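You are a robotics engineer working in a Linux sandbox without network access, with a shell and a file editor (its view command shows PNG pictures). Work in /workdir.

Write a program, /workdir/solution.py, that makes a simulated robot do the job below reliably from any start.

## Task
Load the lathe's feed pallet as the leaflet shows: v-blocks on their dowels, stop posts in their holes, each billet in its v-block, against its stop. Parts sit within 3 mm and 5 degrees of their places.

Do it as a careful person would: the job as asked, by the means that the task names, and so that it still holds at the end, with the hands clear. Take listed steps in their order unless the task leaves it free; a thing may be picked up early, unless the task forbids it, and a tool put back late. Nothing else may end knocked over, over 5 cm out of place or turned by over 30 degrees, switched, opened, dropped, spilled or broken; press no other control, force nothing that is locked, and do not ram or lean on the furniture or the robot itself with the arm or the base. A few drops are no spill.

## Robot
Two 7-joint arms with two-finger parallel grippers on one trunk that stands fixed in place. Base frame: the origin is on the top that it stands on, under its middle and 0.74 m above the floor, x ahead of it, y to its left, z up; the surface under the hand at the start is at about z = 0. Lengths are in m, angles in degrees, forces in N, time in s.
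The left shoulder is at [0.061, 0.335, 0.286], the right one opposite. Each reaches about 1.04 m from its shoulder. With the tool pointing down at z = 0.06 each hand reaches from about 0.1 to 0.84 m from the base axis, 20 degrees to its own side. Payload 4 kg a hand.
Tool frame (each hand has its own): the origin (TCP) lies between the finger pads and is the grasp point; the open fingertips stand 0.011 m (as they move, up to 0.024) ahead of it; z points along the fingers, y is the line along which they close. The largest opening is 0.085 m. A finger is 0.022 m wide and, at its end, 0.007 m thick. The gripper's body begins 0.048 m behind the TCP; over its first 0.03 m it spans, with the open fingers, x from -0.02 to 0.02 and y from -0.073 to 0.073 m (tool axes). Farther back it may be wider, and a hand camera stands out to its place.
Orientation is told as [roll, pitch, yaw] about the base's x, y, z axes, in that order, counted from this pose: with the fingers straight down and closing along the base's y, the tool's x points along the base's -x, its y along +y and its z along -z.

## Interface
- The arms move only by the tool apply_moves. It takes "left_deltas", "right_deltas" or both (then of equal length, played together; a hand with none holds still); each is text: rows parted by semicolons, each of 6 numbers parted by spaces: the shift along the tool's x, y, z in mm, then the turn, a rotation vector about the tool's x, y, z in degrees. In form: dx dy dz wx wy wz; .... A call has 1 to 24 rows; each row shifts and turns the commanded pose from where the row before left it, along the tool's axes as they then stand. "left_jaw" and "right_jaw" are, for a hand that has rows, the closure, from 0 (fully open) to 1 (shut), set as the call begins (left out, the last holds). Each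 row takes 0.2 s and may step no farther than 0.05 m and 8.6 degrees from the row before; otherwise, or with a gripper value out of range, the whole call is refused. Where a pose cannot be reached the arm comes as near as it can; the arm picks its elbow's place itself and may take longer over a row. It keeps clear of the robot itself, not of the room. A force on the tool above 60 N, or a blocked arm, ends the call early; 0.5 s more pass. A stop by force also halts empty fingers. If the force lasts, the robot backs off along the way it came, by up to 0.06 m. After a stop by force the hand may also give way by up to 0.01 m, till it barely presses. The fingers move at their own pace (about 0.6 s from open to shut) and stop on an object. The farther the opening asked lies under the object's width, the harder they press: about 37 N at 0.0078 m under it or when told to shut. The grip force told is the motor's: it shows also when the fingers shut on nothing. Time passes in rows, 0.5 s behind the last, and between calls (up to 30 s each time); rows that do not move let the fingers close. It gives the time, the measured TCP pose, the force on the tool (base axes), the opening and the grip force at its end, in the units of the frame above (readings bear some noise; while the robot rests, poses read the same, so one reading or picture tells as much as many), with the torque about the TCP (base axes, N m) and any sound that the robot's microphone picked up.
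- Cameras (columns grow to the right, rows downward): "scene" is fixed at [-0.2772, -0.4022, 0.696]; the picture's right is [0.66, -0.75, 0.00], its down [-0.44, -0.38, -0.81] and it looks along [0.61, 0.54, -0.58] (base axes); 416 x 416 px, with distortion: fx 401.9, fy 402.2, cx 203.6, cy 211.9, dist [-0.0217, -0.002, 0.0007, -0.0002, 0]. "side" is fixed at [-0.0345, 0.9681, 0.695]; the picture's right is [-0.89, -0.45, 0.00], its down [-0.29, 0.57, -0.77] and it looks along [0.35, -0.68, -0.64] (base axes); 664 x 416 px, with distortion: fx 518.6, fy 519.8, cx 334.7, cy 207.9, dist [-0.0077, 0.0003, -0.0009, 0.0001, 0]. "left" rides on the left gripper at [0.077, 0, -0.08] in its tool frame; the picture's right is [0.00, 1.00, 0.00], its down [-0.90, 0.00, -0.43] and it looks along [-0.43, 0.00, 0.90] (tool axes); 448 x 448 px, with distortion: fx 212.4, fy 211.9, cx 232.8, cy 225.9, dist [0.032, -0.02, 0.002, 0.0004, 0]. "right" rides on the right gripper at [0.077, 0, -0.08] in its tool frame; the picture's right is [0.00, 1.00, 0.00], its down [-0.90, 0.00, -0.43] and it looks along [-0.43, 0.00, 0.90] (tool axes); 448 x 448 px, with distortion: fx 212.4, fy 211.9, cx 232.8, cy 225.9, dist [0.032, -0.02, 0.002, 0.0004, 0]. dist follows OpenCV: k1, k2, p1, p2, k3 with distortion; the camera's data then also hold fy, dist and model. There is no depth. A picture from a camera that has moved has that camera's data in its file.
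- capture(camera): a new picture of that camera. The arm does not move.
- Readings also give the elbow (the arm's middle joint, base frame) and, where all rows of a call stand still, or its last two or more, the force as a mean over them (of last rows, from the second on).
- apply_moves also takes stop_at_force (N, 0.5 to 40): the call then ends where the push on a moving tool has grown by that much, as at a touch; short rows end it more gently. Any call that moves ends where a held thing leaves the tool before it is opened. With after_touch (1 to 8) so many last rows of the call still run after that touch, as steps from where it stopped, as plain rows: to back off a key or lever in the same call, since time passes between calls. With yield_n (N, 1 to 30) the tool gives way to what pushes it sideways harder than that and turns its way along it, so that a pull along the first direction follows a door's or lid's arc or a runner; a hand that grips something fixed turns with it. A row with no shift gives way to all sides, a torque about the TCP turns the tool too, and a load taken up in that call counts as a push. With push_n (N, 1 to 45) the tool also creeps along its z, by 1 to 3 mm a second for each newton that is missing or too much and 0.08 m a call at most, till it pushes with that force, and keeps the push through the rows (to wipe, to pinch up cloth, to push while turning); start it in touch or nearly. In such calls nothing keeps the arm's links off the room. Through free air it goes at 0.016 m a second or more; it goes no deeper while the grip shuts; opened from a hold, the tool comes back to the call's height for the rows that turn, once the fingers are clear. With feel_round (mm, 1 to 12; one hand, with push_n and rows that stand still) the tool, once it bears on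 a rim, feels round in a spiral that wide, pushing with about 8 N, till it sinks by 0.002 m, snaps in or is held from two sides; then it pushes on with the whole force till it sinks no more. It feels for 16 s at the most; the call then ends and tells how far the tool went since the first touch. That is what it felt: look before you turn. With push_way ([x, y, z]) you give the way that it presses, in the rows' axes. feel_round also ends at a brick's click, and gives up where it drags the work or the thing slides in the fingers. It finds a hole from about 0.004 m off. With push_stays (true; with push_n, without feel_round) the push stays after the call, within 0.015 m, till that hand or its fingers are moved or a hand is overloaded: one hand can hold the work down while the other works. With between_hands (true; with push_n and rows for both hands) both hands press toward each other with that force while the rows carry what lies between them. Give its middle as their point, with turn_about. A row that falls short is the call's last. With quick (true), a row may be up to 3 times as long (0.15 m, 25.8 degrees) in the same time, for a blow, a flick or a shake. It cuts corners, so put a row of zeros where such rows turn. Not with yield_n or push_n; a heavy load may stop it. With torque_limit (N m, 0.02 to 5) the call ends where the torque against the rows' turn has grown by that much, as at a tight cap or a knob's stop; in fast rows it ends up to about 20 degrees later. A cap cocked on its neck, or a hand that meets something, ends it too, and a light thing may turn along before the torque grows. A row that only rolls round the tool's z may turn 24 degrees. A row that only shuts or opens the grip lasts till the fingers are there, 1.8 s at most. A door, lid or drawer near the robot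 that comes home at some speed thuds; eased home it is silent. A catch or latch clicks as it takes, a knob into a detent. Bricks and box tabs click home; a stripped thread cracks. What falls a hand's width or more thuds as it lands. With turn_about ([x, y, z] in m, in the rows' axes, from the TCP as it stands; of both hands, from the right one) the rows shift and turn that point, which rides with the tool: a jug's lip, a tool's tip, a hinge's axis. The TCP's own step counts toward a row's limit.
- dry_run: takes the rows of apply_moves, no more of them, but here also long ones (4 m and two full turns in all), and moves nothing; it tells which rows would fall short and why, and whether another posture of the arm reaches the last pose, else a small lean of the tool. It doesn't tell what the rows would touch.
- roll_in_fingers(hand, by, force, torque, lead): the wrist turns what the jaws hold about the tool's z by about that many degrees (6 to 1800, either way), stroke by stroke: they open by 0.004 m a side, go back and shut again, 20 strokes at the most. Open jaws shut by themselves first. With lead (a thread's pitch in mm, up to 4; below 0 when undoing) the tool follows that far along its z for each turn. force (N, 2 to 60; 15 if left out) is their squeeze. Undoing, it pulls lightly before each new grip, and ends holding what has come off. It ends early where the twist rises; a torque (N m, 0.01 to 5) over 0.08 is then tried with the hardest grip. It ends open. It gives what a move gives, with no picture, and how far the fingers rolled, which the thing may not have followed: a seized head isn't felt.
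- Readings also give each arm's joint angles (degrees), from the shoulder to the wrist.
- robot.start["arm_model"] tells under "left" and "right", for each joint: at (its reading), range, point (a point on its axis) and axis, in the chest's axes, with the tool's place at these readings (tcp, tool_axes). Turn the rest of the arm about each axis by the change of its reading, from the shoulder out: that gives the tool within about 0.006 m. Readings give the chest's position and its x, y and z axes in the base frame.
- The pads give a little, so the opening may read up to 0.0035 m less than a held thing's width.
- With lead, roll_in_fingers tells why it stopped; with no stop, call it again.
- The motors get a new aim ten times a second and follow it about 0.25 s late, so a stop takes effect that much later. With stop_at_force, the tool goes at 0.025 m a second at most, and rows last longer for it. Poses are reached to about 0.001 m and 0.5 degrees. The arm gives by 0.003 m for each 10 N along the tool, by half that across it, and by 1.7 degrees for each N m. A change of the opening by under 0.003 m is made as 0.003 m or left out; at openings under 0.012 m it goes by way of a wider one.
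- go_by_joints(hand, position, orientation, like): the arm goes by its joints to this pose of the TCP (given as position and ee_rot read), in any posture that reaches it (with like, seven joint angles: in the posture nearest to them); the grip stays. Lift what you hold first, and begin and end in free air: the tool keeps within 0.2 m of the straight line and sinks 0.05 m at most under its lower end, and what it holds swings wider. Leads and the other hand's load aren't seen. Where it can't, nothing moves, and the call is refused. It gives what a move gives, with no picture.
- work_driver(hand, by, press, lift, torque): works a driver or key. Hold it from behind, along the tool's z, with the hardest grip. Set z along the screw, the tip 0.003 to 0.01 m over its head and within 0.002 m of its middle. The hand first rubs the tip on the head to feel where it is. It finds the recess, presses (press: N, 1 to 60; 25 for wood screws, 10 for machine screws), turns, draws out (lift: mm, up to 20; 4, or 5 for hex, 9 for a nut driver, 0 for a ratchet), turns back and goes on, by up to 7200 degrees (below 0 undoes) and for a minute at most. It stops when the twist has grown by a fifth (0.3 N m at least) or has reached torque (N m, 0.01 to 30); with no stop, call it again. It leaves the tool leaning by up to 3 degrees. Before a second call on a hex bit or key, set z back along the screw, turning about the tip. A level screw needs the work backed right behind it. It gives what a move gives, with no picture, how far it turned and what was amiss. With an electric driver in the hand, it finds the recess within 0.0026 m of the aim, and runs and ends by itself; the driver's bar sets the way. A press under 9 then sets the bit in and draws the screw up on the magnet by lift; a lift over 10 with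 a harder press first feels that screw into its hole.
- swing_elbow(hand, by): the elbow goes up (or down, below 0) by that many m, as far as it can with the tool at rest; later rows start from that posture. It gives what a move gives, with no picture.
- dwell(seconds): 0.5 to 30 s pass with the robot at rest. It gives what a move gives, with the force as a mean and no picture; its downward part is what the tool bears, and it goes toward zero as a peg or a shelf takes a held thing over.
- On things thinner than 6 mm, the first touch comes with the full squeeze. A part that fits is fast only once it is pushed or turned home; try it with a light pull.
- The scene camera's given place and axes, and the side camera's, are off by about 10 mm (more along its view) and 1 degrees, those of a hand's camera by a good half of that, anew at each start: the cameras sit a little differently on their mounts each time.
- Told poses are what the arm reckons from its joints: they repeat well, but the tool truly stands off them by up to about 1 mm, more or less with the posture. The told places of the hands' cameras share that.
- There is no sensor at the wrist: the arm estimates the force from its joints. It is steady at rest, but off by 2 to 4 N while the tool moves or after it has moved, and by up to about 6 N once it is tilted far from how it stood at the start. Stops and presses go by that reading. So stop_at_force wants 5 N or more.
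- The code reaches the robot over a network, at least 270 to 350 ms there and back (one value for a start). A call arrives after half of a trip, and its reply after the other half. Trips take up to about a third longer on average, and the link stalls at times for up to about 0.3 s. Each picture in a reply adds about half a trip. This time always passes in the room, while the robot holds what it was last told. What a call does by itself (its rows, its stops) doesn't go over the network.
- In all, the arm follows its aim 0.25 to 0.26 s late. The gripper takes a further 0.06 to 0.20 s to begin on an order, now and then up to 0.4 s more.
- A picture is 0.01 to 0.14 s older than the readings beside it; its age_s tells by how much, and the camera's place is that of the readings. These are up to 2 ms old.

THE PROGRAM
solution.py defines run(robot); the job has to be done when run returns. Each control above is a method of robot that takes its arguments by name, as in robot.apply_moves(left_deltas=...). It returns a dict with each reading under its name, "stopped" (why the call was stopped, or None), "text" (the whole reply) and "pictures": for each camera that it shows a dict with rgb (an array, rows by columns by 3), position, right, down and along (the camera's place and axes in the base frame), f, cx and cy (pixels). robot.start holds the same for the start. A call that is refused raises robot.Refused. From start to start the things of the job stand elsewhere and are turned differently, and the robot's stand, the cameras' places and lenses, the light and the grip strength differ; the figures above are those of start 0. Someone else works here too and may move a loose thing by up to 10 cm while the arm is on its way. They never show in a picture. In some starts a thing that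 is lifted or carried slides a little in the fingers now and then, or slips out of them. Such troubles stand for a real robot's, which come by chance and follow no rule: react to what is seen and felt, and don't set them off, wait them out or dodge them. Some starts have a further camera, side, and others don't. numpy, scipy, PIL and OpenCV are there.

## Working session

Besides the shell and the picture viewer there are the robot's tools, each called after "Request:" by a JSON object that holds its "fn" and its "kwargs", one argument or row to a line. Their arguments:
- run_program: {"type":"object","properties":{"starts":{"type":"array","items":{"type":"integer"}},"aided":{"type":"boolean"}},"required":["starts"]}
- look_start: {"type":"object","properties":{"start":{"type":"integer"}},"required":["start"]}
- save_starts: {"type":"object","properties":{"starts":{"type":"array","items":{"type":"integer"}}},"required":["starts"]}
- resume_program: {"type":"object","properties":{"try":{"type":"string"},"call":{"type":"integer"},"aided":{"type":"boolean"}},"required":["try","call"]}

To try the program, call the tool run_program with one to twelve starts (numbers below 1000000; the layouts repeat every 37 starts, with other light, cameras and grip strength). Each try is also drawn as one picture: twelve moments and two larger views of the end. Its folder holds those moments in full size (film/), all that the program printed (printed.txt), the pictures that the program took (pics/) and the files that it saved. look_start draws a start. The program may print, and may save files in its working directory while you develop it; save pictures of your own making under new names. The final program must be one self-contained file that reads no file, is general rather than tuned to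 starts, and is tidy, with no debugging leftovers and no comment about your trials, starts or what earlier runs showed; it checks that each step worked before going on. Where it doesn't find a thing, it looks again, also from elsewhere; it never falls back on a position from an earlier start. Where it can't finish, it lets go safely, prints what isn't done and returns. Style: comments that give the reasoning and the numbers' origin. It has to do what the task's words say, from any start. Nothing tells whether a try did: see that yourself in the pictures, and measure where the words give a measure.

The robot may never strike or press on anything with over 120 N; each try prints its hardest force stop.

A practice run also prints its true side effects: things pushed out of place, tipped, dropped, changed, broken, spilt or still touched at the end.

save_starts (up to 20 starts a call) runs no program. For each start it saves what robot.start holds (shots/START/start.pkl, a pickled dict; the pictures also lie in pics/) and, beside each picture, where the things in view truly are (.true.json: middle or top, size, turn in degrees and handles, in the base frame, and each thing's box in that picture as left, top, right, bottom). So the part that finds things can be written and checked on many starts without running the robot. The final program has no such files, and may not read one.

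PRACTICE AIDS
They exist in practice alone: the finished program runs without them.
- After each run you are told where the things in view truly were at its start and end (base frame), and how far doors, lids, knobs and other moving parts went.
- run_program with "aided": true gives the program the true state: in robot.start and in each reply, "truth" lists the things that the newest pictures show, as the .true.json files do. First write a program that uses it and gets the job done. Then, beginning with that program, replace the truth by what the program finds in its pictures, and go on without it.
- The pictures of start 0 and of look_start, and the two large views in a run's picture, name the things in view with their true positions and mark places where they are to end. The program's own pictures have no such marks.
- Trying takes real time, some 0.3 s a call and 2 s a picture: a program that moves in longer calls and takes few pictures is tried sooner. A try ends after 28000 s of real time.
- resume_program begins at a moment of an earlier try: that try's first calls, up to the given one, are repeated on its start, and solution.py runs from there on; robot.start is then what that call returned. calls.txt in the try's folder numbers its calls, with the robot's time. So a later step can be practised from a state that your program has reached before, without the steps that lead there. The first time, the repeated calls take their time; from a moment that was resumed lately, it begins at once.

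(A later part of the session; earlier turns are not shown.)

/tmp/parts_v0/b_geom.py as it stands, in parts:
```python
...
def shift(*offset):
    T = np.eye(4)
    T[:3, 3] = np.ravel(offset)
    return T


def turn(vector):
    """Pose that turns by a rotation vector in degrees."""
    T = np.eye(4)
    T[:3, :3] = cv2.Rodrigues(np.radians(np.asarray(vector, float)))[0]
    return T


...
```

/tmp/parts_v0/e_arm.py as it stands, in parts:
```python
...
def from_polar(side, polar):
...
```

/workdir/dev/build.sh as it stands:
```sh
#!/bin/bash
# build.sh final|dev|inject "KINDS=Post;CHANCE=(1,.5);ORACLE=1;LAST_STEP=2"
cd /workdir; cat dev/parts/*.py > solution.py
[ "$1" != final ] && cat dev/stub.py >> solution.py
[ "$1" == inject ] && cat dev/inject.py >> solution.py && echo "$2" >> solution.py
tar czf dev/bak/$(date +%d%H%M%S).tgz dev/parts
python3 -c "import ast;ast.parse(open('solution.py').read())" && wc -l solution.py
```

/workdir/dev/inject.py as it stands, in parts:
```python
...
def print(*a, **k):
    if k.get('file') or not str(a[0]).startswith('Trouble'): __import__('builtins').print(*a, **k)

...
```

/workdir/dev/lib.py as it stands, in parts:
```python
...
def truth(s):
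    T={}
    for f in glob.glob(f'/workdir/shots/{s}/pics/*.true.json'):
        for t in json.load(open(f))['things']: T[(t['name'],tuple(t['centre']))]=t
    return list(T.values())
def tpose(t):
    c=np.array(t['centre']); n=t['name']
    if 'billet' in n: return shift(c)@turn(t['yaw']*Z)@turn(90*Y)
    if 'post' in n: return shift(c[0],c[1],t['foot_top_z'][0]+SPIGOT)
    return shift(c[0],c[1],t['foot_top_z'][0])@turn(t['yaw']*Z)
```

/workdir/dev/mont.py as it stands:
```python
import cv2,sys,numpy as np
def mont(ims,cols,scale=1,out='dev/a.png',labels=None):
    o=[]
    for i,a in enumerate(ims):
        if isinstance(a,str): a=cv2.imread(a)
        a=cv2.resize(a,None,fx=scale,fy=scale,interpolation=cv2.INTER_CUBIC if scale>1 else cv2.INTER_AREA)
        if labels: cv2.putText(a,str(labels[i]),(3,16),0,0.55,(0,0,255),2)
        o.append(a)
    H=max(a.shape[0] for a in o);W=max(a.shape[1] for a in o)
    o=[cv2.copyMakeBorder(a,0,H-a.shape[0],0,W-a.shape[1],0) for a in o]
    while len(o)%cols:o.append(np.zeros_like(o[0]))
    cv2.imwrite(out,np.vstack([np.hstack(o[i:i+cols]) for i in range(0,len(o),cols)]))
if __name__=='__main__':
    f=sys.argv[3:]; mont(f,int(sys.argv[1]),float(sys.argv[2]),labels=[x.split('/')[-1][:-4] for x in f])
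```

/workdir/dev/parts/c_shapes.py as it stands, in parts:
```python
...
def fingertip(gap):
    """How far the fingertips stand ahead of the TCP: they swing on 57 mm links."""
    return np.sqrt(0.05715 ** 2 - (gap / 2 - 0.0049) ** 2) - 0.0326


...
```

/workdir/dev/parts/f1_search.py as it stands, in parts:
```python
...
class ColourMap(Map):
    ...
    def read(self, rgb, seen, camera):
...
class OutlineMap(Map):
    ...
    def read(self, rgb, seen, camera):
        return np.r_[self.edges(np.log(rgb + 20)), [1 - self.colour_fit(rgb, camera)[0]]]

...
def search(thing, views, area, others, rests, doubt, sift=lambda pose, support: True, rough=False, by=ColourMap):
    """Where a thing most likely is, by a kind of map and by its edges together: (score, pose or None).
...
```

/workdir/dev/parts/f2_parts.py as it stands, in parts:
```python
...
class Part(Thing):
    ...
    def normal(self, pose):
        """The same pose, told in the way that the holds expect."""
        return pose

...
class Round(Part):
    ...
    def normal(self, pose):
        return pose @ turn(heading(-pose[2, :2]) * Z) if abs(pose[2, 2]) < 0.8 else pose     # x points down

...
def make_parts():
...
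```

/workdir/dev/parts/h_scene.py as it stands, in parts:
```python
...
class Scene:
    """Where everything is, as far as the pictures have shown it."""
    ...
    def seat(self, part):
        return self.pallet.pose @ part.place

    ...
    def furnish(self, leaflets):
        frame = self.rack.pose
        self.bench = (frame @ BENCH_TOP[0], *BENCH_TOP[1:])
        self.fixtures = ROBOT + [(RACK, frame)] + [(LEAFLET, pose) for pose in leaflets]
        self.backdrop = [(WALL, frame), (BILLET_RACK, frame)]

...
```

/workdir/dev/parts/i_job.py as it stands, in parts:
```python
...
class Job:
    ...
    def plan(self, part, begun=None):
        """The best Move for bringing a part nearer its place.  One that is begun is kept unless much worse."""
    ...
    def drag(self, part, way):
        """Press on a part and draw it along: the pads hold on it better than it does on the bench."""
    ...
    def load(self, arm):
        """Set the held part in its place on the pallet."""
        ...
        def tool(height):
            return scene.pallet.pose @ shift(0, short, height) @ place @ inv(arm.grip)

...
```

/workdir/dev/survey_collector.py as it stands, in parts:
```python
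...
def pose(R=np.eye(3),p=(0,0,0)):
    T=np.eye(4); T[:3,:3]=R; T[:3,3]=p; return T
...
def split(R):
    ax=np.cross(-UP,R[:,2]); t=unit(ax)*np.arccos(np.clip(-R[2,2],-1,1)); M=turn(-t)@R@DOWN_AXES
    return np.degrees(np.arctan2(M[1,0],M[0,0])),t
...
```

Request:
{"fn": "resume_program", "kwargs": {
  "try": "044_start1094",
  "call": 318
}}

```text
start 1094: the program ran to its end; ended at 671 s after 5 calls; force stops 0; side effects: fp billet2 is still touched; picture: runs/045_start1094/film.png
truly, at the start (base frame, m): pallet plate middle [0.266, 0.201, 0.015], turned -80.0 degrees; blue v-block middle [0.416, 0.485, 0.017], turned -112.0 degrees; stop post middle [0.465, 0.288, 0.038], turned -90.0 degrees; aluminium billet middle [0.38, -0.11, 0.034], turned -90.0 degrees; green v-block middle [0.315, 0.604, 0.013], turned 104.0 degrees; stop post middle [0.465, 0.244, 0.038], turned -90.0 degrees; copper billet middle [0.492, -0.014, 0.014], turned -73.0 degrees; red v-block middle [0.556, 0.528, 0.016], turned 15.0 degrees; stop post middle [0.465, 0.2, 0.038], turned -90.0 degrees; nylon billet middle [0.121, -0.275, 0.02], turned 134.0 degrees; yellow v-block middle [0.237, 0.484, 0.014], turned 125.0 degrees; stop post middle [0.465, 0.156, 0.038], turned -90.0 degrees; steel billet middle [0.602, -0.077, 0.016], turned -67.0 degrees; white v-block middle [0.442, 0.382, 0.012], turned 37.0 degrees; stop post middle [0.465, 0.112, 0.038], turned -90.0 degrees; brass billet middle [0.318, -0.11, 0.022], turned -90.0 degrees
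truly, at the end (base frame, m): pallet plate middle [0.266, 0.201, 0.015], turned -80.0 degrees; blue v-block middle [0.235, 0.351, 0.036], turned -80.0 degrees; stop post middle [0.358, 0.063, 0.039], turned -169.0 degrees; aluminium billet middle [0.236, 0.351, 0.065], turned -170.0 degrees; green v-block middle [0.25, 0.276, 0.032], turned 100.0 degrees; stop post middle [0.325, 0.135, 0.039], turned -170.0 degrees; copper billet middle [0.492, -0.014, 0.014], turned -73.0 degrees; red v-block middle [0.262, 0.2, 0.035], turned -79.0 degrees; stop post middle [0.331, 0.213, 0.039], turned -140.0 degrees; nylon billet middle [0.114, -0.268, 0.054], turned 133.0 degrees; yellow v-block middle [0.277, 0.126, 0.033], turned 100.0 degrees; stop post middle [0.297, 0.284, 0.039], turned -169.0 degrees; steel billet middle [0.602, -0.077, 0.016], turned -67.0 degrees; white v-block middle [0.29, 0.051, 0.031], turned 100.0 degrees; stop post middle [0.303, 0.363, 0.039], turned -73.0 degrees; brass billet middle [0.291, 0.051, 0.051], turned -170.0 degrees
{'time': 652.9, 'left_position': [0.0829, -0.2346, 0.0957], 'left_ee_rot': [-0.3, -24.3, -45.9], 'left_ft_force': [-1.9, 0.3, -2.9], 'left_torque': [-0.14, -0.19, 0.07], 'left_finger_gap': 0.04, 'left_grasp_force': 20.6, 'left_joint angles': [68.4, 50.6, -49.7, 97.5, 75.3, 58.0, 73.3], 'left_elbow': [0.186, 0.0331, 0.556]}
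{'time': 669.8, 'left_position': [0.0826, -0.2347, 0.0955], 'left_ee_rot': [-0.3, -24.3, -46.0], 'left_ft_force': [-1.9, 0.2, -3.0], 'left_mean force': [-1.92, 0.26, -2.96], 'left_torque': [-0.12, -0.21, 0.07], 'left_finger_gap': 0.04, 'left_grasp_force': 20.8, 'left_joint angles': [68.4, 50.7, -49.6, 97.5, 75.3, 58.0, 73.3], 'left_elbow': [0.186, 0.0331, 0.556]}
```

```bash
cd /workdir && dev/build.sh final; ls runs/045_start1094/pics/*.png | tail -5; python3 - <<'E'
import sys,glob; sys.path.insert(0,'dev')
from mont import mont
f=sorted(glob.glob('runs/045_start1094/pics/*left.png'))[-3:]
mont(f,3,1,labels=[x.split('/')[-1] for x in f])
E
grep -h "nylon" runs/*/log.txt | grep -c "plan"; cat dev/parts/d_view.py | sed -n 120,228p
```

```text
2012 solution.py
runs/045_start1094/pics/366_left.png
runs/045_start1094/pics/369_left.png
runs/045_start1094/pics/371_left.png
225
    return np.where(contrast >= maximum_filter(contrast, (1, 3)), strength(contrast), 0)


def best_guesses(contrast, moves, x, spread):
    """The three best different steps from x: many random ones, each pulled onto its nearest edges."""
    votes, rows = peaks(contrast).astype(np.float32), np.arange(len(contrast))
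    offsets = STEP * (np.arange(votes.shape[1], dtype=np.float32) - votes.shape[1] // 2)
    tries = spread * np.random.default_rng(0).normal(size=(1500, len(x)))
    tries[0] = 0
    products = (moves[:, :, None] * moves[:, None]).reshape(len(moves), -1)
    for width, keep in ((max(2, offsets[-1] / 8), 150), (1.5, 60), (1.0, 30)):
        pulls = votes[:, None] * np.exp(-0.5 * ((offsets[:, None] - offsets) / width) ** 2)
        worth, nearest = pulls.max(2), offsets[pulls.argmax(2)]
        worth[:, [0, -1]] = 0
        for _ in range(3):
            index = np.clip(np.rint((tries @ moves.T - offsets[0]) / STEP), 0, len(offsets) - 1).astype(int)
            order = np.argsort(0.002 * ((x + tries) ** 2).sum(1) - worth[rows, index].mean(1))[:keep]
            weight, aim = worth[rows, index[order]] ** 2 / width ** 2, nearest[rows, index[order]]
            normal = (weight @ products).reshape(-1, len(x), len(x)) + np.eye(len(x))
            tries = np.linalg.solve(normal, ((weight * aim) @ moves - x)[..., None])[..., 0]
        shifts = tries @ moves.T
        twin = np.triu(cdist(shifts, shifts) < 0.7 * np.sqrt(len(moves)), 1).any(0)
        tries = tries[~twin]
    return tries[:3]


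def fit_edges(views, shape, place, count, others=(), search=True):
    """Fit parameters so that the shape's edges fall on edges of the pictures.

    place(parameters, view) is the shape's pose in that camera's frame.  The
    parameters are scaled so that 1 is their expected size.  Returns them and their
    support: the share of the visible edge points that found an edge, about 0.3 by chance.
    """
    def measure(x, reach):
        parts = [edge_profiles(v, shape, place(x, v), [place(x + 0.01 * e, v) for e in np.eye(count)],
                               others, reach) for v in views]
        return np.vstack([p[0] for p in parts]), np.vstack([p[1] for p in parts]) / 0.01

    def guesses(x, spread):
        moves = measure(x, 1)[1]
        if len(moves) < FEW:
            return []
        contrast, moves = measure(x, int(np.clip(2.5 * spread * np.median(norm(moves, axis=1)), 4, 30)))
        return list(x + best_guesses(contrast, moves, x, spread))

    def polish(x):
        for width in (1.2, 0.7, 0.5):
            contrast, moves = measure(x, 3)
            if len(moves) < FEW:
                return x, 0.0
            before, here, after = contrast[:, :-2], contrast[:, 1:-1], contrast[:, 2:]
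            offset = STEP * (np.arange(here.shape[1]) + 1
                             + (after - before) / np.maximum(2 * (2 * here - before - after), 1e-6)) - 3
            weight = peaks(contrast)[:, 1:-1]
            pick = (np.arange(len(here)), (weight / (1 + (offset / (2 * width)) ** 2)).argmax(1))
            offset, weight = np.clip(offset[pick], -4, 4), weight[pick]
            step = np.zeros(count)
            for _ in range(4):
                w = weight / (1 + ((offset - moves @ step) / width) ** 2) ** 2
                step = np.linalg.solve(moves.T @ (w[:, None] * moves) + np.eye(count), moves.T @ (w * offset) - x)
            x = x + step
        return x, np.mean(weight * np.exp(-((offset - moves @ step) / 1.3) ** 2))

    # The profiles hold only near where they were taken, so the search is repeated from its best result.
    fits = [polish(np.zeros(count))]
    for spread in (1.2, 0.5) if search else ():
        start = fits[0][0] if spread < 1 else np.zeros(count)
        fits += [polish(x) for x in guesses(start, spread)[:3 if spread > 1 else 1]]
        fits.sort(key=lambda fit: 0.002 * fit[0] @ fit[0] - fit[1])
    return fits[0]


def fit_pose(views, shape, start, doubt, others=(), search=True, axes=None):
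    """Refine a pose.  doubt is its uncertainty along and about axes (the base's if left out)."""
    if not views:
        return start, 0.0
    free = np.flatnonzero(doubt)
    scale = np.diag(doubt)[free]
    frame = np.eye(4) if axes is None else axes.copy()
    frame[:3, 3] = carry(start, shape.middle)
    rest = inv(frame) @ start

    def moved(x):
        return frame @ untwist(x @ scale) @ rest

    back = {view: inv(view.eye) for view in views}
    x, support = fit_edges(views, shape, lambda x, v: back[v] @ moved(x), len(free), others, search)
    return moved(x), support


def fit_mount(views, shape, pose):
    """Where a camera sits on its hand, from its pictures of one level thing: (mount, pose, support).

    The told place is off by some 5 mm and 0.5 degrees, and by up to 20 mm along the view.
    """
    scale = np.array([0.005, 0.005, 0.006, 0.6, 0.6, 0.6, 0.004, 0.004, 0.0005, 1])
    best = (CAMERA, pose, 0)
    for along in (0, 0.012, -0.012, 0.022, -0.022):
        def moved(x, start=CAMERA @ shift(along * Z)):
            return start @ untwist((x * scale)[:6]), pose @ untwist(np.r_[(x * scale)[6:9], 0, 0, x[9]])

        x, support = fit_edges(views, shape, lambda x, v: inv(v.hand @ moved(x)[0]) @ moved(x)[1], len(scale))
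        if support > best[2]:
            best = (*moved(x), support)
        if support > 0.72:
            break
    return best
```

View /workdir/dev/a.png

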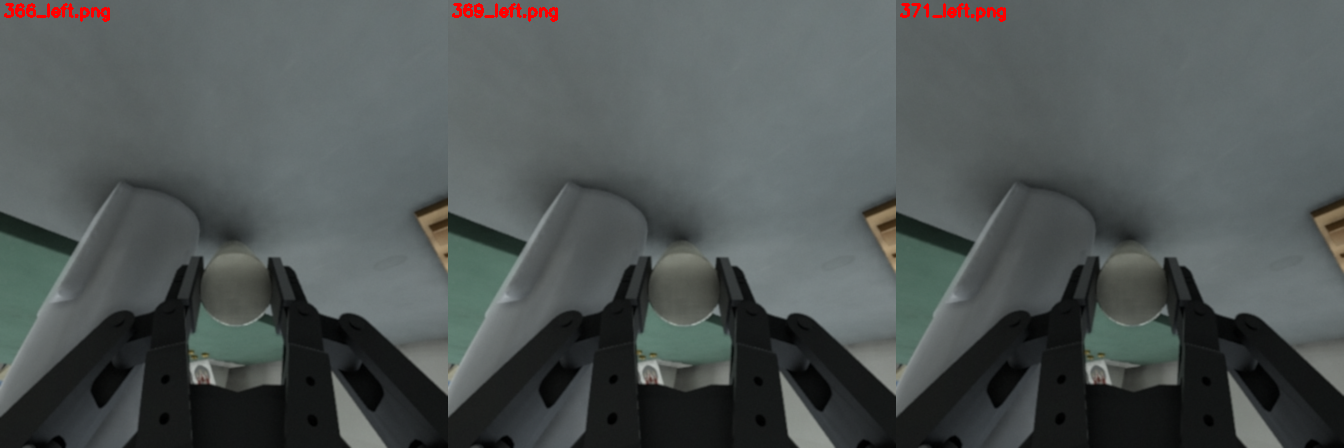

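```bash
cd /workdir && cat > dev/t_droop.py <<'E'
exec(open('/workdir/dev/rec.py').read())
rows=[]
for d in sorted(glob.glob('/workdir/runs/0[23]*_start*')+glob.glob('/workdir/runs/040_start*')):
    try: st=pickle.load(open(d+'/state.pkl','rb')); C=pickle.load(open(d+'/calls.pkl','rb'))
    except Exception as e: continue
    last=None
    for s in st.get('snaps',[]):
        if s['tag']=='inhand' and s['part']>=10 and s.get('grip0') is not None and s.get('grip') is not None:
            g0,g=s['grip0'],s['grip']; 
            if last is not None and last[0]==s['part'] and s['call']-last[1]<8: last=(s['part'],s['call']); continue
            last=(s['part'],s['call'])
            F=next((c[2][s['side']+'_grasp_force'] for c in C[s['call']-1::-1] if s['side']+'_grasp_force' in c[2]),None)
            off=inv(g0)[2,3]; ang=np.degrees(np.arccos(np.clip(abs(g0[:3,2]@g[:3,2]),0,1)))
            lean=np.degrees(np.arcsin(abs(g0[2,2])))
            rows.append((d.split('/')[-1],s['part'],s['call'],round(off*1e3),round(lean),F,round(ang,1),round(norm((g-g0)[:3,3])*1e3,1)))
names=[p.name for p in make_parts()]
print(len(rows),names[10:]); print('F',np.percentile([r[5] for r in rows],(0,5,25,50,75,95,100)))
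for r in rows:
    if abs(r[3])>17 or r[6]>8: print(r[0],names[r[1]],*r[2:])
E
python3 dev/t_droop.py; grep -n "inhand" dev/*.py | head -5
```

```text
222 ['aluminium billet', 'nylon billet', 'brass billet', 'copper billet', 'steel billet']
F [19.5  20.9  25.8  31.05 38.33 42.8  44.  ]
020_start58 nylon billet 317 55 25 28.9 0.0 0.0
020_start60 nylon billet 308 -50 8 35.7 0.0 0.0
020_start62 nylon billet 315 55 25 31.1 0.0 0.0
028_start1024 nylon billet 312 55 24 38.8 0.0 0.0
dev/brief.py:12:        m=re.search(r'(refit|inhand|pallet|stopgap).* err\(([^)]*)\)',l)
dev/stub.py:46:hook(Job, 'measure_load', lambda s, r, st, arm, v: say('inhand', arm.load.name, '%.2f/%.2f' % (LAST[-2][1], LAST[-1][1]), moved(arm.load, st, arm.grip), terr(arm.load, v.hand @ arm.grip), 'gap %.1f' % (arm.gap * 1e3)), lambda s, arm, v: arm.grip)
dev/stub.py:77:hook(Job, 'measure_load', None, lambda s, arm, v: snap(s, 'inhand', arm.load))
dev/t_droop.py:8:        if s['tag']=='inhand' and s['part']>=10 and s.get('grip0') is not None and s.get('grip') is not None:
dev/t_inhand.py:21:    for s in snaps(R,'inhand'):
```

```bash
cd /workdir && cat > dev/t_droop.py <<'E'
exec(open('/workdir/dev/rec.py').read())
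import re
rows=[]; P=make_parts()
rho={'aluminium':2700,'nylon':1140,'brass':8500,'copper':8900,'steel':7850}
for d in sorted(glob.glob('/workdir/runs/0[123]*_start*')+glob.glob('/workdir/runs/040_start*')):
    try: st=pickle.load(open(d+'/state.pkl','rb')); C=pickle.load(open(d+'/calls.pkl','rb')); log=open(d+'/log.txt').read().split('\n')
    except Exception as e: continue
    last=None
    for s in st.get('snaps',[]):
        if s['tag']=='inhand' and s['part']>=10 and s.get('grip0') is not None:
            g0=s['grip0']; p=P[s['part']]
            if last is not None and last[0]==s['part'] and s['call']-last[1]<8: last=(s['part'],s['call']); continue
            last=(s['part'],s['call'])
            F=next((c[2][s['side']+'_grasp_force'] for c in C[s['call']-1::-1] if s['side']+'_grasp_force' in c[2]),None)
            l=next((l for l in log if l.startswith(f"{s['call']} ") and 'inhand' in l),'')
            T=next(c[2] for c in C[s['call']-1::-1] if s['side']+'_ee_rot' in c[2])
            # where the pads' middle touches the axis
            off=inv(g0)[2,3]
            m=rho[p.colour]*np.pi*p.diameter**2/4*p.length
            lean=np.degrees(np.arcsin(abs(g0[2,2])))
            mm=re.search(r'\)([\d.]+)deg',l)
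            rows.append((float(mm.group(1)) if mm else -1,d.split('/')[-1],p.name,round(m,2),round(off*1e3),round(lean),F,l.split('billet')[-1]))
print({p.name:(p.length,p.diameter) for p in P[10:]})
print('tilt',np.percentile([r[0] for r in rows],(50,90,95,99,100)))
for r in rows:
    if abs(r[4])>13 or r[0]>3 or r[6]<21.5: print(*r[1:])
E
python3 dev/t_droop.py | cut -c1-170
```

```text
{'aluminium billet': (0.12, 0.045), 'nylon billet': (0.12, 0.04), 'brass billet': (0.12, 0.025), 'copper billet': (0.08, 0.028), 'steel billet': (0.08, 0.032)}
tilt [ 0.5  1.4  1.8  4.  14.1]
017_start21 aluminium billet 0.52 0 0 30.2  0.28/0.44 moved(-5.8 -0.1 -4.5)14.1deg err(9.7 1.8 -14.4) tilt 26 gap 44.6
017_start24 aluminium billet 0.52 2 9 20.8  0.73/0.78 moved(-0.3 0.2 -0.2)0.8deg err(-1.8 -0.5 0.5) tilt 7 gap 44.4
017_start24 nylon billet 0.17 -5 16 20.6  0.81/0.81 moved(-0.1 0.1 -0.1)0.3deg err(0.6 -0.2 0.3) tilt 0 gap 40.0
017_start24 brass billet 0.5 -1 0 21.3  0.77/0.77 moved(-0.5 0.2 -0.4)0.3deg err(1.8 -0.1 -0.4) tilt 2 gap 24.9
017_start24 copper billet 0.44 -1 0 20.9  0.81/0.82 moved(-0.4 -0.1 -0.4)0.7deg err(0.3 0.6 -1.4) tilt 0 gap 27.9
017_start24 steel billet 0.51 1 3 20.4  0.80/0.84 moved(-0.0 0.2 -0.1)1.5deg err(-0.8 -0.7 -1.4) tilt 8 gap 31.7
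017_start4 steel billet 0.51 -2 8 41.0  0.82/0.85 moved(0.1 0.1 0.1)3.2deg err(-0.6 0.3 -0.4) tilt 3 gap 32.0
018_start16 brass billet 0.5 -2 7 38.8  0.78/0.76 moved(1.1 0.5 0.4)4.0deg err(-0.1 -0.6 -1.0) tilt 4 gap 24.8
019_start21 nylon billet 0.17 54 25 30.6  0.72/0.72 moved(0.7 0.2 1.0)0.4deg err(-0.1 -1.8 -0.7) tilt 75 gap 39.9
019_start25 nylon billet 0.17 56 25 33.9  0.84/0.84 moved(-0.4 -0.3 -0.1)0.6deg err(0.6 -0.4 0.1) tilt 5 gap 40.0
019_start31 nylon billet 0.17 2 8 21.3  0.75/0.76 moved(0.1 0.3 0.0)0.5deg err(0.6 -0.1 0.9) tilt 142 gap 39.6
019_start31 brass billet 0.5 -2 7 21.3  0.72/0.74 moved(0.3 0.3 -1.1)0.2deg err(-1.1 0.1 -1.2) tilt 1 gap 24.8
020_start58 nylon billet 0.17 55 25 28.9  0.77/0.77 moved(0.3 -0.1 0.4)0.3deg err(-0.1 -0.6 -0.2) tilt 75 gap 40.0
020_start60 nylon billet 0.17 -50 8 35.7  0.86/0.87 moved(0.4 0.4 -0.6)1.0deg err(-0.4 -0.5 0.2) tilt 25 gap 39.5
020_start62 nylon billet 0.17 55 25 31.1  0.82/0.82 moved(-0.6 0.1 0.0)0.4deg err(0.3 0.2 0.6) tilt 4 gap 40.0
028_start1024 nylon billet 0.17 55 24 38.8  0.87/0.87 moved(-0.3 0.5 -0.0)0.5deg  gap 40.1
028_start1029 aluminium billet 0.52 0 0 20.5  0.78/0.77 moved(0.0 0.1 -0.4)0.5deg  gap 44.7
028_start1029 nylon billet 0.17 2 7 21.1  0.84/0.84 moved(-0.1 0.4 -0.8)0.3deg  gap 40.0
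028_start1029 brass billet 0.5 -5 16 21.2  0.85/0.85 moved(0.2 0.0 0.1)0.3deg  gap 24.7
028_start1029 copper billet 0.44 3 7 20.8  0.85/0.86 moved(0.1 0.2 -0.5)0.4deg  gap 28.1
028_start1029 steel billet 0.51 -1 0 20.4  0.81/0.83 moved(0.3 0.3 -0.7)0.7deg  gap 31.7
028_start1029 copper billet 0.44 -1 1 21.1  0.83/0.83 moved(-0.2 0.4 0.1)0.4deg  gap 28.1
028_start1032 aluminium billet 0.52 2 8 21.0  0.71/0.71 moved(-0.5 -0.1 -0.6)0.4deg  gap 45.0
028_start1032 nylon billet 0.17 2 8 20.9  0.86/0.86 moved(0.7 0.2 -0.2)0.1deg  gap 39.7
028_start1032 brass billet 0.5 1 1 20.9  0.82/0.82 moved(0.5 0.1 -0.5)0.7deg  gap 24.8
028_start1032 copper billet 0.44 0 1 20.7  0.84/0.85 moved(0.3 0.1 0.4)0.8deg  gap 27.6
028_start1032 steel billet 0.51 -2 8 20.7  0.72/0.73 moved(-0.2 -0.1 -1.2)1.0deg  gap 31.9
028_start1049 aluminium billet 0.52 2 4 20.5  0.79/0.79 moved(0.4 -0.0 -0.2)0.9deg  gap 44.8
028_start1049 nylon billet 0.17 4 16 20.4  0.81/0.80 moved(0.5 0.0 0.0)0.4deg  gap 40.0
028_start1049 brass billet 0.5 5 16 20.0  0.78/0.78 moved(0.6 -0.0 0.7)1.0deg  gap 24.8
028_start1049 copper billet 0.44 1 0 19.5  0.85/0.86 moved(-0.6 0.5 -1.1)1.1deg  gap 28.0
028_start1049 steel billet 0.51 0 1 19.8  0.83/0.84 moved(0.5 0.3 -0.5)1.4deg  gap 31.7
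032_start1040 brass billet 0.5 4 9 42.6  0.80/0.81 moved(-1.7 0.3 -0.4)6.0deg err(0.2 -1.1 -0.5) tilt 7 gap 24.8
037_start481 nylon billet 0.17 15 8 40.0  0.80/0.79 moved(1.2 0.1 -0.1)0.6deg err(-0.1 -1.5 0.1) tilt 131 gap 39.6
037_start497 copper billet 0.44 2 8 25.7  0.83/0.84 moved(0.1 0.3 1.0)4.0deg err(-0.0 -0.6 -0.6) tilt 4 gap 27.9
037_start501 aluminium billet 0.52 2 9 30.3  0.59/0.81 moved(1.8 0.2 2.6)8.0deg err(-0.2 0.3 -0.1) tilt 10 gap 44.5
```

```bash
cd /workdir && ls dev/*.py | tr '\n' ' '; echo; ls shots | sort -n | tr '\n' ' '; echo; cat dev/t_plan*.py | head -70; cat dev/stub.py
```

```text
dev/ba.py dev/base.py dev/brief.py dev/cam.py dev/check.py dev/data.py dev/gaps.py dev/inject.py dev/kin0.py dev/lib.py dev/mkcal.py dev/mont.py dev/old_job.py dev/old_view.py dev/pics.py dev/rec.py dev/replay.py dev/stub.py dev/sub.py dev/survey_collector.py dev/t_a.py dev/t_begin.py dev/t_body.py dev/t_cand.py dev/t_droop.py dev/t_fallen.py dev/t_find.py dev/t_fit.py dev/t_fit2.py dev/t_fix.py dev/t_fixt.py dev/t_holes.py dev/t_hunt.py dev/t_hunt2.py dev/t_hunt3.py dev/t_inhand.py dev/t_insp.py dev/t_insp2.py dev/t_lodge.py dev/t_meas.py dev/t_meas0.py dev/t_model.py dev/t_plan.py dev/t_ring.py dev/t_scene.py dev/t_shove.py dev/t_vis.py dev/tab.py dev/x.py dev/x2.py dev/x_capture.py 
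0 1 2 3 4 5 6 7 8 9 10 11 12 13 14 15 16 17 18 19 20 21 22 23 24 25 26 27 28 29 30 31 32 33 34 35 36 
exec(open('/workdir/dev/lib.py').read())
def world(s):
    T=truth(s); pallet=Thing('pallet','pallet',pallet_shape(),[]); parts=make_parts(); posts=[t for t in T if 'post' in t['name']]
    P=np.array([t['centre'] for t in posts]); c=P.mean(0)*[1,1,0]
    for th in (pallet,*parts):
        th.pose=tpose(posts.pop() if isinstance(th,Post) else [t for t in T if th.name[:6] in t['name']][0])
        if th is not pallet: th.pose=th.normal(th.pose)
    F=shift(c)@turn((0 if np.ptp(P[:,0])<.05 else -90)*Z)
    fix=ROBOT+[(rack_shape(),F),(WALL,F),(BILLET_RACK,F),(leaflet_shape(),F@shift(.075,.05,0))]
    return pallet,parts,fix
if __name__=='__main__':
  for s in (map(int,sys.argv[1:]) if len(sys.argv)>1 else range(37)):
    pallet,parts,fix=world(s); out=[]; t0=time.time()
    for p in parts:
        obs=fix+[(t.shape,t.pose) for t in (pallet,*parts) if t is not p]
        b=best_move(p,[(0,pallet.pose@p.place)],obs,lambda s,T:0)
        out.append('%s%.1f'%(b[1][0].upper(),b[0]) if len(b)>1 else '--'+p.name[:4]+'--'); p.pose=pallet.pose@p.place
    print(s,' '.join(out),'%.0fs'%(time.time()-t0),flush=True)


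# ---- DEV OVERLAY
import pickle, traceback, sys, time as _time
class Rec:
    def __init__(s, r):
        s.r = r; s.start = r.start; s.Refused = r.Refused; s.calls = []; s.truth = r.start.get('truth'); s.time = 0; s.known = {}
    def __getattr__(s, n):
        def f(**k):
            rep = getattr(s.r, n)(**k)
            s.calls.append((n, k, {a: ({c: {x: y for x, y in p.items() if x != 'rgb'} for c, p in b.items()} if a == 'pictures' and b else b) for a, b in rep.items()}))
            if rep.get('truth'): s.truth = rep['truth']
            s.time = rep.get('time', s.time)
            if rep.get('stopped') and 'as much as was asked' not in rep['stopped']: say('STOP', rep['stopped'][:300])
            snd = [l for l in (rep.get('text') or '').split('\n') if 'sound' in l.lower() or 'heard' in l.lower()]
            if snd: say('SOUND', snd[0][:150])
            return rep
        return f
def f3(v, k=1000): return '(' + ' '.join('%.1f' % (x * k) for x in v) + ')'
def say(*a): print('%d %.0fs' % (len(REC.calls), REC.time), *a, file=LOGF, flush=True)
def terr(th, pose):
    ts = [t for t in REC.truth or [] if th.name[:6] in t['name']]
    if pose is None or not ts: return ''
    c = carry(pose, th.shape.middle); t = min(ts, key=lambda t: norm(np.array(t['centre']) - c))
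    return 'err' + f3(c - np.array(t['centre'])) + ' tilt %s' % t.get('tilt')
def hook(cls, name, after=None, before=None):
    old = getattr(cls, name)
    def new(self, *a, **k):
        st = before(self, *a, **k) if before else None
        r = old(self, *a, **k)
        if after: after(self, r, st, *a, **k)
        return r
    setattr(cls, name, new)
_fp = fit_pose; LAST = []
def fit_pose(*a, **k):
    r = _fp(*a, **k); LAST.append(r); del LAST[:-4]; return r
_fm = fit_mount
def fit_mount(*a, **k):
    r = _fm(*a, **k); say('mount %.2f' % r[2], f3(twist(inv(CAMERA) @ r[0])[:3])); STATE['mounts'].append(r[0]); return r
_se = search
def search(th, *a, **k):
    r = _se(th, *a, **k); say('search', th.name, '%.2f' % r[0], 'None' if r[1] is None else f3(carry(r[1], th.shape.middle)) + ' up' + f3(r[1][2, :3], 1), terr(th, r[1])); return r
def moved(th, a, b): return 'moved' + f3(carry(b, th.shape.middle) - carry(a, th.shape.middle)) + '%.1fdeg' % apart(a, b)[1]
hook(Scene, 'refit', lambda s, r, st, p, *a: say('refit', p.name, '%.2f' % r, moved(p, st, LAST[-1][0]), terr(p, LAST[-1][0])), lambda s, p, *a: p.pose)
hook(Scene, 'check_pallet', lambda s, r, st, *a: say('pallet %.2f' % LAST[-1][1], moved(s.pallet, st, LAST[-1][0]), terr(s.pallet, s.pallet.pose)), lambda s, *a: s.pallet.pose)
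hook(Job, 'measure_load', lambda s, r, st, arm, v: say('inhand', arm.load.name, '%.2f/%.2f' % (LAST[-2][1], LAST[-1][1]), moved(arm.load, st, arm.grip), terr(arm.load, v.hand @ arm.grip), 'gap %.1f' % (arm.gap * 1e3)), lambda s, arm, v: arm.grip)
hook(Job, 'plan', lambda s, r, st, p, *a: say('plan', p.name, '%.2f' % r[0], *((r[1], to_polar(r[1], r[2]).round(2).tolist(), r[3:]) if r[0] < np.inf else ())))
hook(Scene, 'seated', lambda s, r, st, p, v: say('SEATED' if r else 'NOT SEATED', p.name, '%.1fmm %.1fdeg' % (p.offset(s.seat(p))[0] * 1e3, p.offset(s.seat(p))[1])))
hook(Scene, 'stop_gap', lambda s, r, st, p, v, g: say('stopgap', p.name, 'guess %.1f seen %.1f sup %.2f' % (g * 1e3, r[0] * 1e3, r[1]), terr(p, LAST[-1][0])))
hook(Scene, 'check', lambda s, r, st, p, v: r or say('GONE', p.name))
hook(Arm, 'feel_in', lambda s, r, st: say('FEEL', f3(s.pose[:3, 3] - st[:3, 3]), REC.calls[-1][2]['text'][:0], s.stopped), lambda s: s.pose)
def _true(s, r, st, arm, v):
    ts = [t for t in REC.truth or [] if arm.load.name[:6] in t['name']]
    if ts:
        c = carry(v.hand @ arm.grip0, arm.load.shape.middle); t = min(ts, key=lambda t: norm(t['centre'] - c)); d = t['centre'] - c
        if norm(d) > .002: say('TRUESLIDE', arm.load.name, 'world', f3(d), 'tool', f3(d @ v.hand[:3, :3]), 'tilt', t['tilt'], 'foot/top', t['foot_top_z'])
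hook(Job, 'measure_load', _true)
hook(Job, 'take', lambda s, r, st, *a: setattr(s.working, 'grip0', s.working.grip.copy()))
hook(Arm, 'fingers', lambda s, r, st, g: g == 0 and say('shut gap %.1f' % (s.gap * 1e3), 'F', f3(REC.calls[-1][2][s.side + '_ft_force'], 1), REC.calls[-1][2].get(s.side + '_grasp_force')))
def _line(s, r, st, goal, *a, **k):
    if k.get('stop_at_force'): say('guarded', 'free' if r else 'touch', 'off', f3(s.pose[:3, 3] - goal[:3, 3]), '%.1fdeg' % apart(s.pose, goal)[1], 'F', f3(REC.calls[-1][2][s.side + '_ft_force'], 1))
hook(Arm, 'line', _line)
hook(Job, 'inspect', None, lambda s: say('INSPECT'))
hook(Job, 'hunt', None, lambda s, p: say('HUNT', p.name))
hook(Job, 'drag', None, lambda s, p, w: say('DRAG', p.name, f3(w)))
hook(Job, 'set_aside', None, lambda s, a: say('ASIDE', a.load.name))
_ti = Trouble.__init__
def _trouble(s, *a): Exception.__init__(s, *a); say('TROUBLE', *a)
Trouble.__init__ = _trouble
def snap(job, tag, part):
    S = job.scene
    STATE['snaps'].append(dict(call=len(REC.calls), tag=tag, part=S.parts.index(part), pallet=S.pallet.pose, rack=S.rack.pose, leaflets=[T for s, T in S.fixtures if s is LEAFLET],
        parts=[(p.pose, p.done, p.held, list(p.failures)) for p in S.parts], side=job.working.side, grip=job.working.grip, grip0=getattr(job.working, 'grip0', None), width=job.working.width))
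_ji = Job.__init__
def _jinit(s, r): _ji(s, r); globals()['JOB'] = s
Job.__init__ = _jinit
hook(Job, 'measure_load', None, lambda s, arm, v: snap(s, 'inhand', arm.load))
hook(Job, 'plan', None, lambda s, p, *a: snap(s, 'plan', p))
hook(Job, 'hunt', None, lambda s, p: snap(s, 'hunt', p))
hook(Scene, 'seated', None, lambda s, p, v: snap(JOB, 'seated', p))
hook(Scene, 'refit', None, lambda s, p, *a: snap(JOB, 'refit', p))
_run = run; STATE = {'mounts': [], 'snaps': []}
def run(robot):
    global REC, LOGF
    REC = Rec(robot); LOGF = open('log.txt', 'w'); t0 = _time.process_time()
    try: _run(REC)
    except Exception: traceback.print_exc(file=sys.stdout); traceback.print_exc(file=LOGF)
    say('cpu %.0f' % (_time.process_time() - t0))
    pickle.dump(REC.calls, open('calls.pkl', 'wb')); pickle.dump(STATE, open('state.pkl', 'wb'))
```

```bash
cd /workdir && cat > dev/t_plan2.py <<'E'
# plans for the billets over all layouts, from the true places
import os; os.environ['OMP_NUM_THREADS']=os.environ['OPENBLAS_NUM_THREADS']='1'
exec(open('/workdir/dev/lib.py').read())
class A:
    def __init__(s,side): s.side=side; s.aim=from_polar(side,(.4,0,.15,0,0,180))
def world(s):
    T=truth(s); S=Scene(); posts=[t for t in T if 'post' in t['name']]
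    P=np.array([t['centre'] for t in posts]); c=P.mean(0)*[1,1,0]
    S.rack.pose=shift(c)@turn((0 if np.ptp(P[:,0])<.05 else -90)*Z); S.furnish([S.rack.pose@shift(.09,.05,0)])
    S.pallet.pose=tpose([t for t in T if 'pallet' in t['name']][0]); S.pallet.pose[2,3]=0
    for p in S.parts:
        if isinstance(p,Billet): p.pose=p.normal(tpose([t for t in T if p.name[:6] in t['name']][0]))
        else: p.pose,p.done=S.seat(p),True
    J=Job.__new__(Job); J.scene=S; J.arms={h:A(h) for h in SHOULDER}; J.working=J.arms['right']
    return J
def tell(p,b):
    if not b.side: return '%s NONE'%p.colour[:4]
    g=inv(p.pose)@b.tool; ax=p.pose[:3,2]
    # the pads' centre line crosses the axis here
    tip=g[:3,3]+g[:3,2]*fingertip(b.width); 
    return '%s %s%.1f@%d/%d°%s%s'%(p.colour[:4],b.side[0],b.cost,round(1e3*(tip[2]-g[2,2]*.008)),np.degrees(np.arccos(-b.tool[2,2].clip(-1,1))),' ASIDE' if b.aside else '',' DRAG%s w%d'%((b.drag[:2]*1e3).round(),b.width*1e3) if b.drag is not None else '')
def one(s):
    J=world(s); out=[]; t0=time.time()
    if os.environ.get('NOFAR'):
        for p in J.scene.parts[10:]: p.holds=[h for h in p.holds if abs(h[0][2])<float(os.environ['NOFAR'])]
    for step in (3,4):
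        left=[p for p in J.scene.parts if p.step==step]
        while left:
            plans=[]
            for p in left:
                plans.append((J.plan(p),p))
                if plans[-1][0].cost<3: break
            b,p=min(plans,key=lambda o:o[0].cost); out.append(tell(p,b)); left.remove(p); p.pose,p.done=J.scene.seat(p),True
    return '%d %s %.0fs'%(s,' | '.join(out),time.time()-t0)
if __name__=='__main__':
    from multiprocessing import Pool
    with Pool(2) as P:
        for l in P.imap(one,list(map(int,sys.argv[1:])) or range(37)): print(l,flush=True)
E
time python3 dev/t_plan2.py
```

```text
0 alum l2.9@0/15° | nylo r1.3@0/7° | bras r1.5@-1/7° | copp r1.2@0/0° | stee r1.2@0/0° 6s
1 alum r0.9@0/7° | bras l1.6@0/0° | nylo l3.2@0/19° | copp r1.3@0/0° | stee r1.1@0/0° 6s
2 alum r0.8@0/7° | nylo l1.7@0/7° | bras l1.6@0/0° | copp r1.4@0/0° | stee r2.0@0/0° 5s
3 alum r0.6@0/0° | nylo l2.0@0/7° | bras l2.6@1/15° | copp r1.2@0/0° | stee r1.3@0/7° 5s
4 alum r0.8@0/7° | nylo l1.6@0/0° | bras r1.9@-1/7° | copp r1.1@0/0° | stee r1.1@0/0° 5s
5 alum l0.9@0/0° | nylo r1.3@0/0° | bras r1.2@0/0° | copp l1.8@0/7° | stee l1.5@0/0° 5s
6 alum r0.8@0/7° | nylo l1.6@0/0° | bras l1.6@0/0° | copp r1.2@0/0° | stee r1.0@0/0° 5s
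7 alum l1.3@0/7° | nylo l1.8@0/7° | bras r1.5@-1/7° | copp r1.2@0/0° | stee r1.1@0/0° 5s
8 alum l1.2@0/7° | nylo l1.4@0/0° | bras l2.1@0/0° | copp r1.5@0/7° | stee r1.2@0/0° 5s
9 alum r1.0@0/7° | nylo l1.6@0/7° | bras l1.6@0/0° | copp r1.2@0/0° | stee r1.2@0/0° 5s
10 alum r1.0@0/7° | bras l1.6@0/0° | nylo l3.4@0/19° | copp r1.1@0/0° | stee r1.1@0/0° 6s
11 alum l1.6@0/7° | nylo l1.6@0/7° | bras r1.5@-1/7° | copp r1.2@0/0° | stee r1.1@0/0° 5s
12 alum r0.8@0/7° | nylo l1.6@0/0° | bras l1.6@0/0° | copp r1.2@0/0° | stee r1.2@0/0° 6s
13 alum r0.8@0/0° | nylo l3.0@0/15° | bras l5.2@2/24° | copp r1.1@0/0° | stee r1.1@0/0° 6s
14 alum r0.8@0/7° | nylo l1.4@0/0° | bras l1.6@0/0° | copp r1.1@0/0° | stee r1.1@0/0° 5s
15 alum r0.8@0/7° | nylo l1.7@0/7° | bras r1.9@-1/7° | copp r1.4@0/0° | stee r1.1@0/0° 5s
16 alum r0.6@0/0° | nylo r1.3@0/7° | bras l2.0@1/7° | copp r1.2@0/0° | stee r1.2@0/0° 5s
17 alum r1.1@0/7° | nylo l2.1@0/7° | bras r1.5@-1/7° | copp r1.2@0/0° | stee r1.1@0/0° 5s
18 alum l1.2@0/7° | nylo l1.6@0/7° | bras r1.5@-1/7° | copp r1.2@0/0° | stee r1.3@0/7° 5s
19 alum r0.6@0/0° | nylo r1.3@0/7° | bras l2.0@1/7° | copp r1.2@0/0° | stee r1.2@0/0° 6s
20 alum r0.8@0/7° | nylo l1.4@0/0° | bras l1.6@0/0° | copp r1.1@0/0° | stee r1.1@0/0° 4s
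21 alum r2.0@0/0° | bras r1.5@-1/7° | nylo l12.9@-48/19° | copp r1.2@0/0° | stee r1.1@0/0° 15s
22 alum l1.2@0/7° | nylo l1.6@0/7° | bras r1.5@-1/7° | copp r1.1@0/0° | stee r1.1@0/0° 5s
23 alum l1.7@0/7° | bras r1.5@-1/7° | nylo l5.6@48/7° | copp r1.2@0/0° | stee r1.2@0/0° 8s
24 alum r1.0@0/7° | nylo l2.5@0/15° | bras l1.6@0/0° | copp r1.4@0/0° | stee r1.2@0/0° 5s
25 alum l1.4@0/7° | bras r1.5@-1/7° | nylo r6.9@-49/24° | copp r1.2@0/0° | stee r1.2@0/0° 9s
26 alum r0.9@0/7° | nylo l1.6@0/0° | bras l1.6@0/0° | copp r1.4@0/7° | stee r1.0@0/0° 5s
27 alum r0.8@0/7° | nylo l1.6@0/7° | bras r1.6@-1/7° | copp r1.2@0/0° | stee r1.0@0/0° 5s
28 alum r0.8@0/7° | nylo l1.6@0/7° | bras r1.9@-1/7° | copp r1.3@0/7° | stee r1.2@0/0° 5s
29 alum l1.7@0/7° | nylo l1.7@0/7° | bras r1.5@-1/7° | copp r1.2@0/0° | stee r1.1@0/0° 5s
30 alum r0.7@0/0° | nylo r1.3@0/7° | bras r3.3@0/0° | copp r1.2@0/0° | stee r1.1@0/0° 5s
31 alum l1.8@0/15° | nylo r1.2@0/7° | bras r1.5@-1/7° | copp r1.1@0/0° | stee r1.2@0/0° 5s
32 alum r0.8@0/7° | nylo l1.4@0/0° | bras l1.6@0/0° | copp r1.2@0/0° | stee r1.0@0/0° 5s
33 alum r0.9@0/7° | nylo l1.6@0/7° | bras r1.5@-1/7° | copp r1.1@0/0° | stee r1.1@0/0° 5s
34 alum l1.8@0/15° | nylo l1.8@0/7° | bras r1.5@-1/7° | copp r1.1@0/0° | stee r1.1@0/0° 5s
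35 alum l1.2@0/7° | nylo l1.6@0/7° | bras l1.6@0/0° | copp r1.2@0/0° | stee r1.1@0/0° 5s
36 alum r0.8@0/7° | nylo l1.4@0/0° | bras l1.6@0/0° | copp r1.1@0/0° | stee r1.2@0/0° 5s
real	1m44.420s
user	3m25.721s
sys	0m0.083s
```

```bash
cd /workdir && NOFAR=0.04 python3 dev/t_plan2.py 21 23 25; NOFAR=0.02 python3 dev/t_plan2.py 21 23 25; python3 - <<'E'
exec(open('/workdir/dev/lib.py').read())
for s in (21,23,25):
    print(s,[(t['name'][:5],t['centre'],t['yaw']) for t in truth(s) if 'billet' in t['name'] or 'pallet' in t['name']][:6])
mont([f'/workdir/shots/{s}/pics/'+sorted(x.split('/')[-1] for x in glob.glob(f'/workdir/shots/{s}/pics/*scene.png'))[0] for s in (21,23,25)],3,1.2,labels=[21,23,25])
E
```

```text
21 alum r2.0@0/0° | bras r1.5@-1/7° | nylo l13.6@-31/23° | copp r1.2@0/0° | stee r1.1@0/0° 11s
23 alum l1.7@0/7° | bras r1.5@-1/7° | nylo l7.0@30/19° | copp r1.2@0/0° | stee r1.2@0/0° 8s
25 alum l1.4@0/7° | bras r1.5@-1/7° | nylo r9.7@0/19° | copp r1.2@0/0° | stee r1.2@0/0° 13s
21 alum r2.0@0/0° | bras r1.5@-1/7° | nylo r19.0@-10/39° | copp r1.2@0/0° | stee r1.1@0/0° 9s
23 alum l1.7@0/7° | bras r1.5@-1/7° | nylo r8.0@0/19° | copp r1.2@0/0° | stee r1.2@0/0° 8s
25 alum l1.4@0/7° | bras r1.5@-1/7° | nylo r9.7@0/19° | copp r1.2@0/0° | stee r1.2@0/0° 10s
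21 [('palle', [0.266, 0.201, 0.015], -80.0), ('alumi', [0.38, -0.11, 0.034], -90.0), ('coppe', [0.492, -0.014, 0.014], -73.0), ('nylon', [0.121, -0.275, 0.02], 134.0), ('steel', [0.602, -0.077, 0.016], -67.0), ('brass', [0.318, -0.11, 0.022], -90.0)]
23 [('palle', [0.265, 0.218, 0.015], -102.0), ('alumi', [0.38, -0.11, 0.034], -90.0), ('coppe', [0.465, -0.13, 0.022], -89.0), ('nylon', [0.088, -0.062, 0.02], -110.0), ('steel', [0.604, -0.207, 0.016], 98.0), ('brass', [0.318, -0.11, 0.022], -90.0)]
25 [('palle', [0.31, 0.21, 0.015], -89.0), ('alumi', [0.38, -0.11, 0.034], -90.0), ('coppe', [0.467, -0.042, 0.018], 85.0), ('nylon', [0.087, -0.043, 0.02], -123.0), ('steel', [0.642, -0.115, 0.016], 111.0), ('brass', [0.318, -0.11, 0.022], -90.0)]
```

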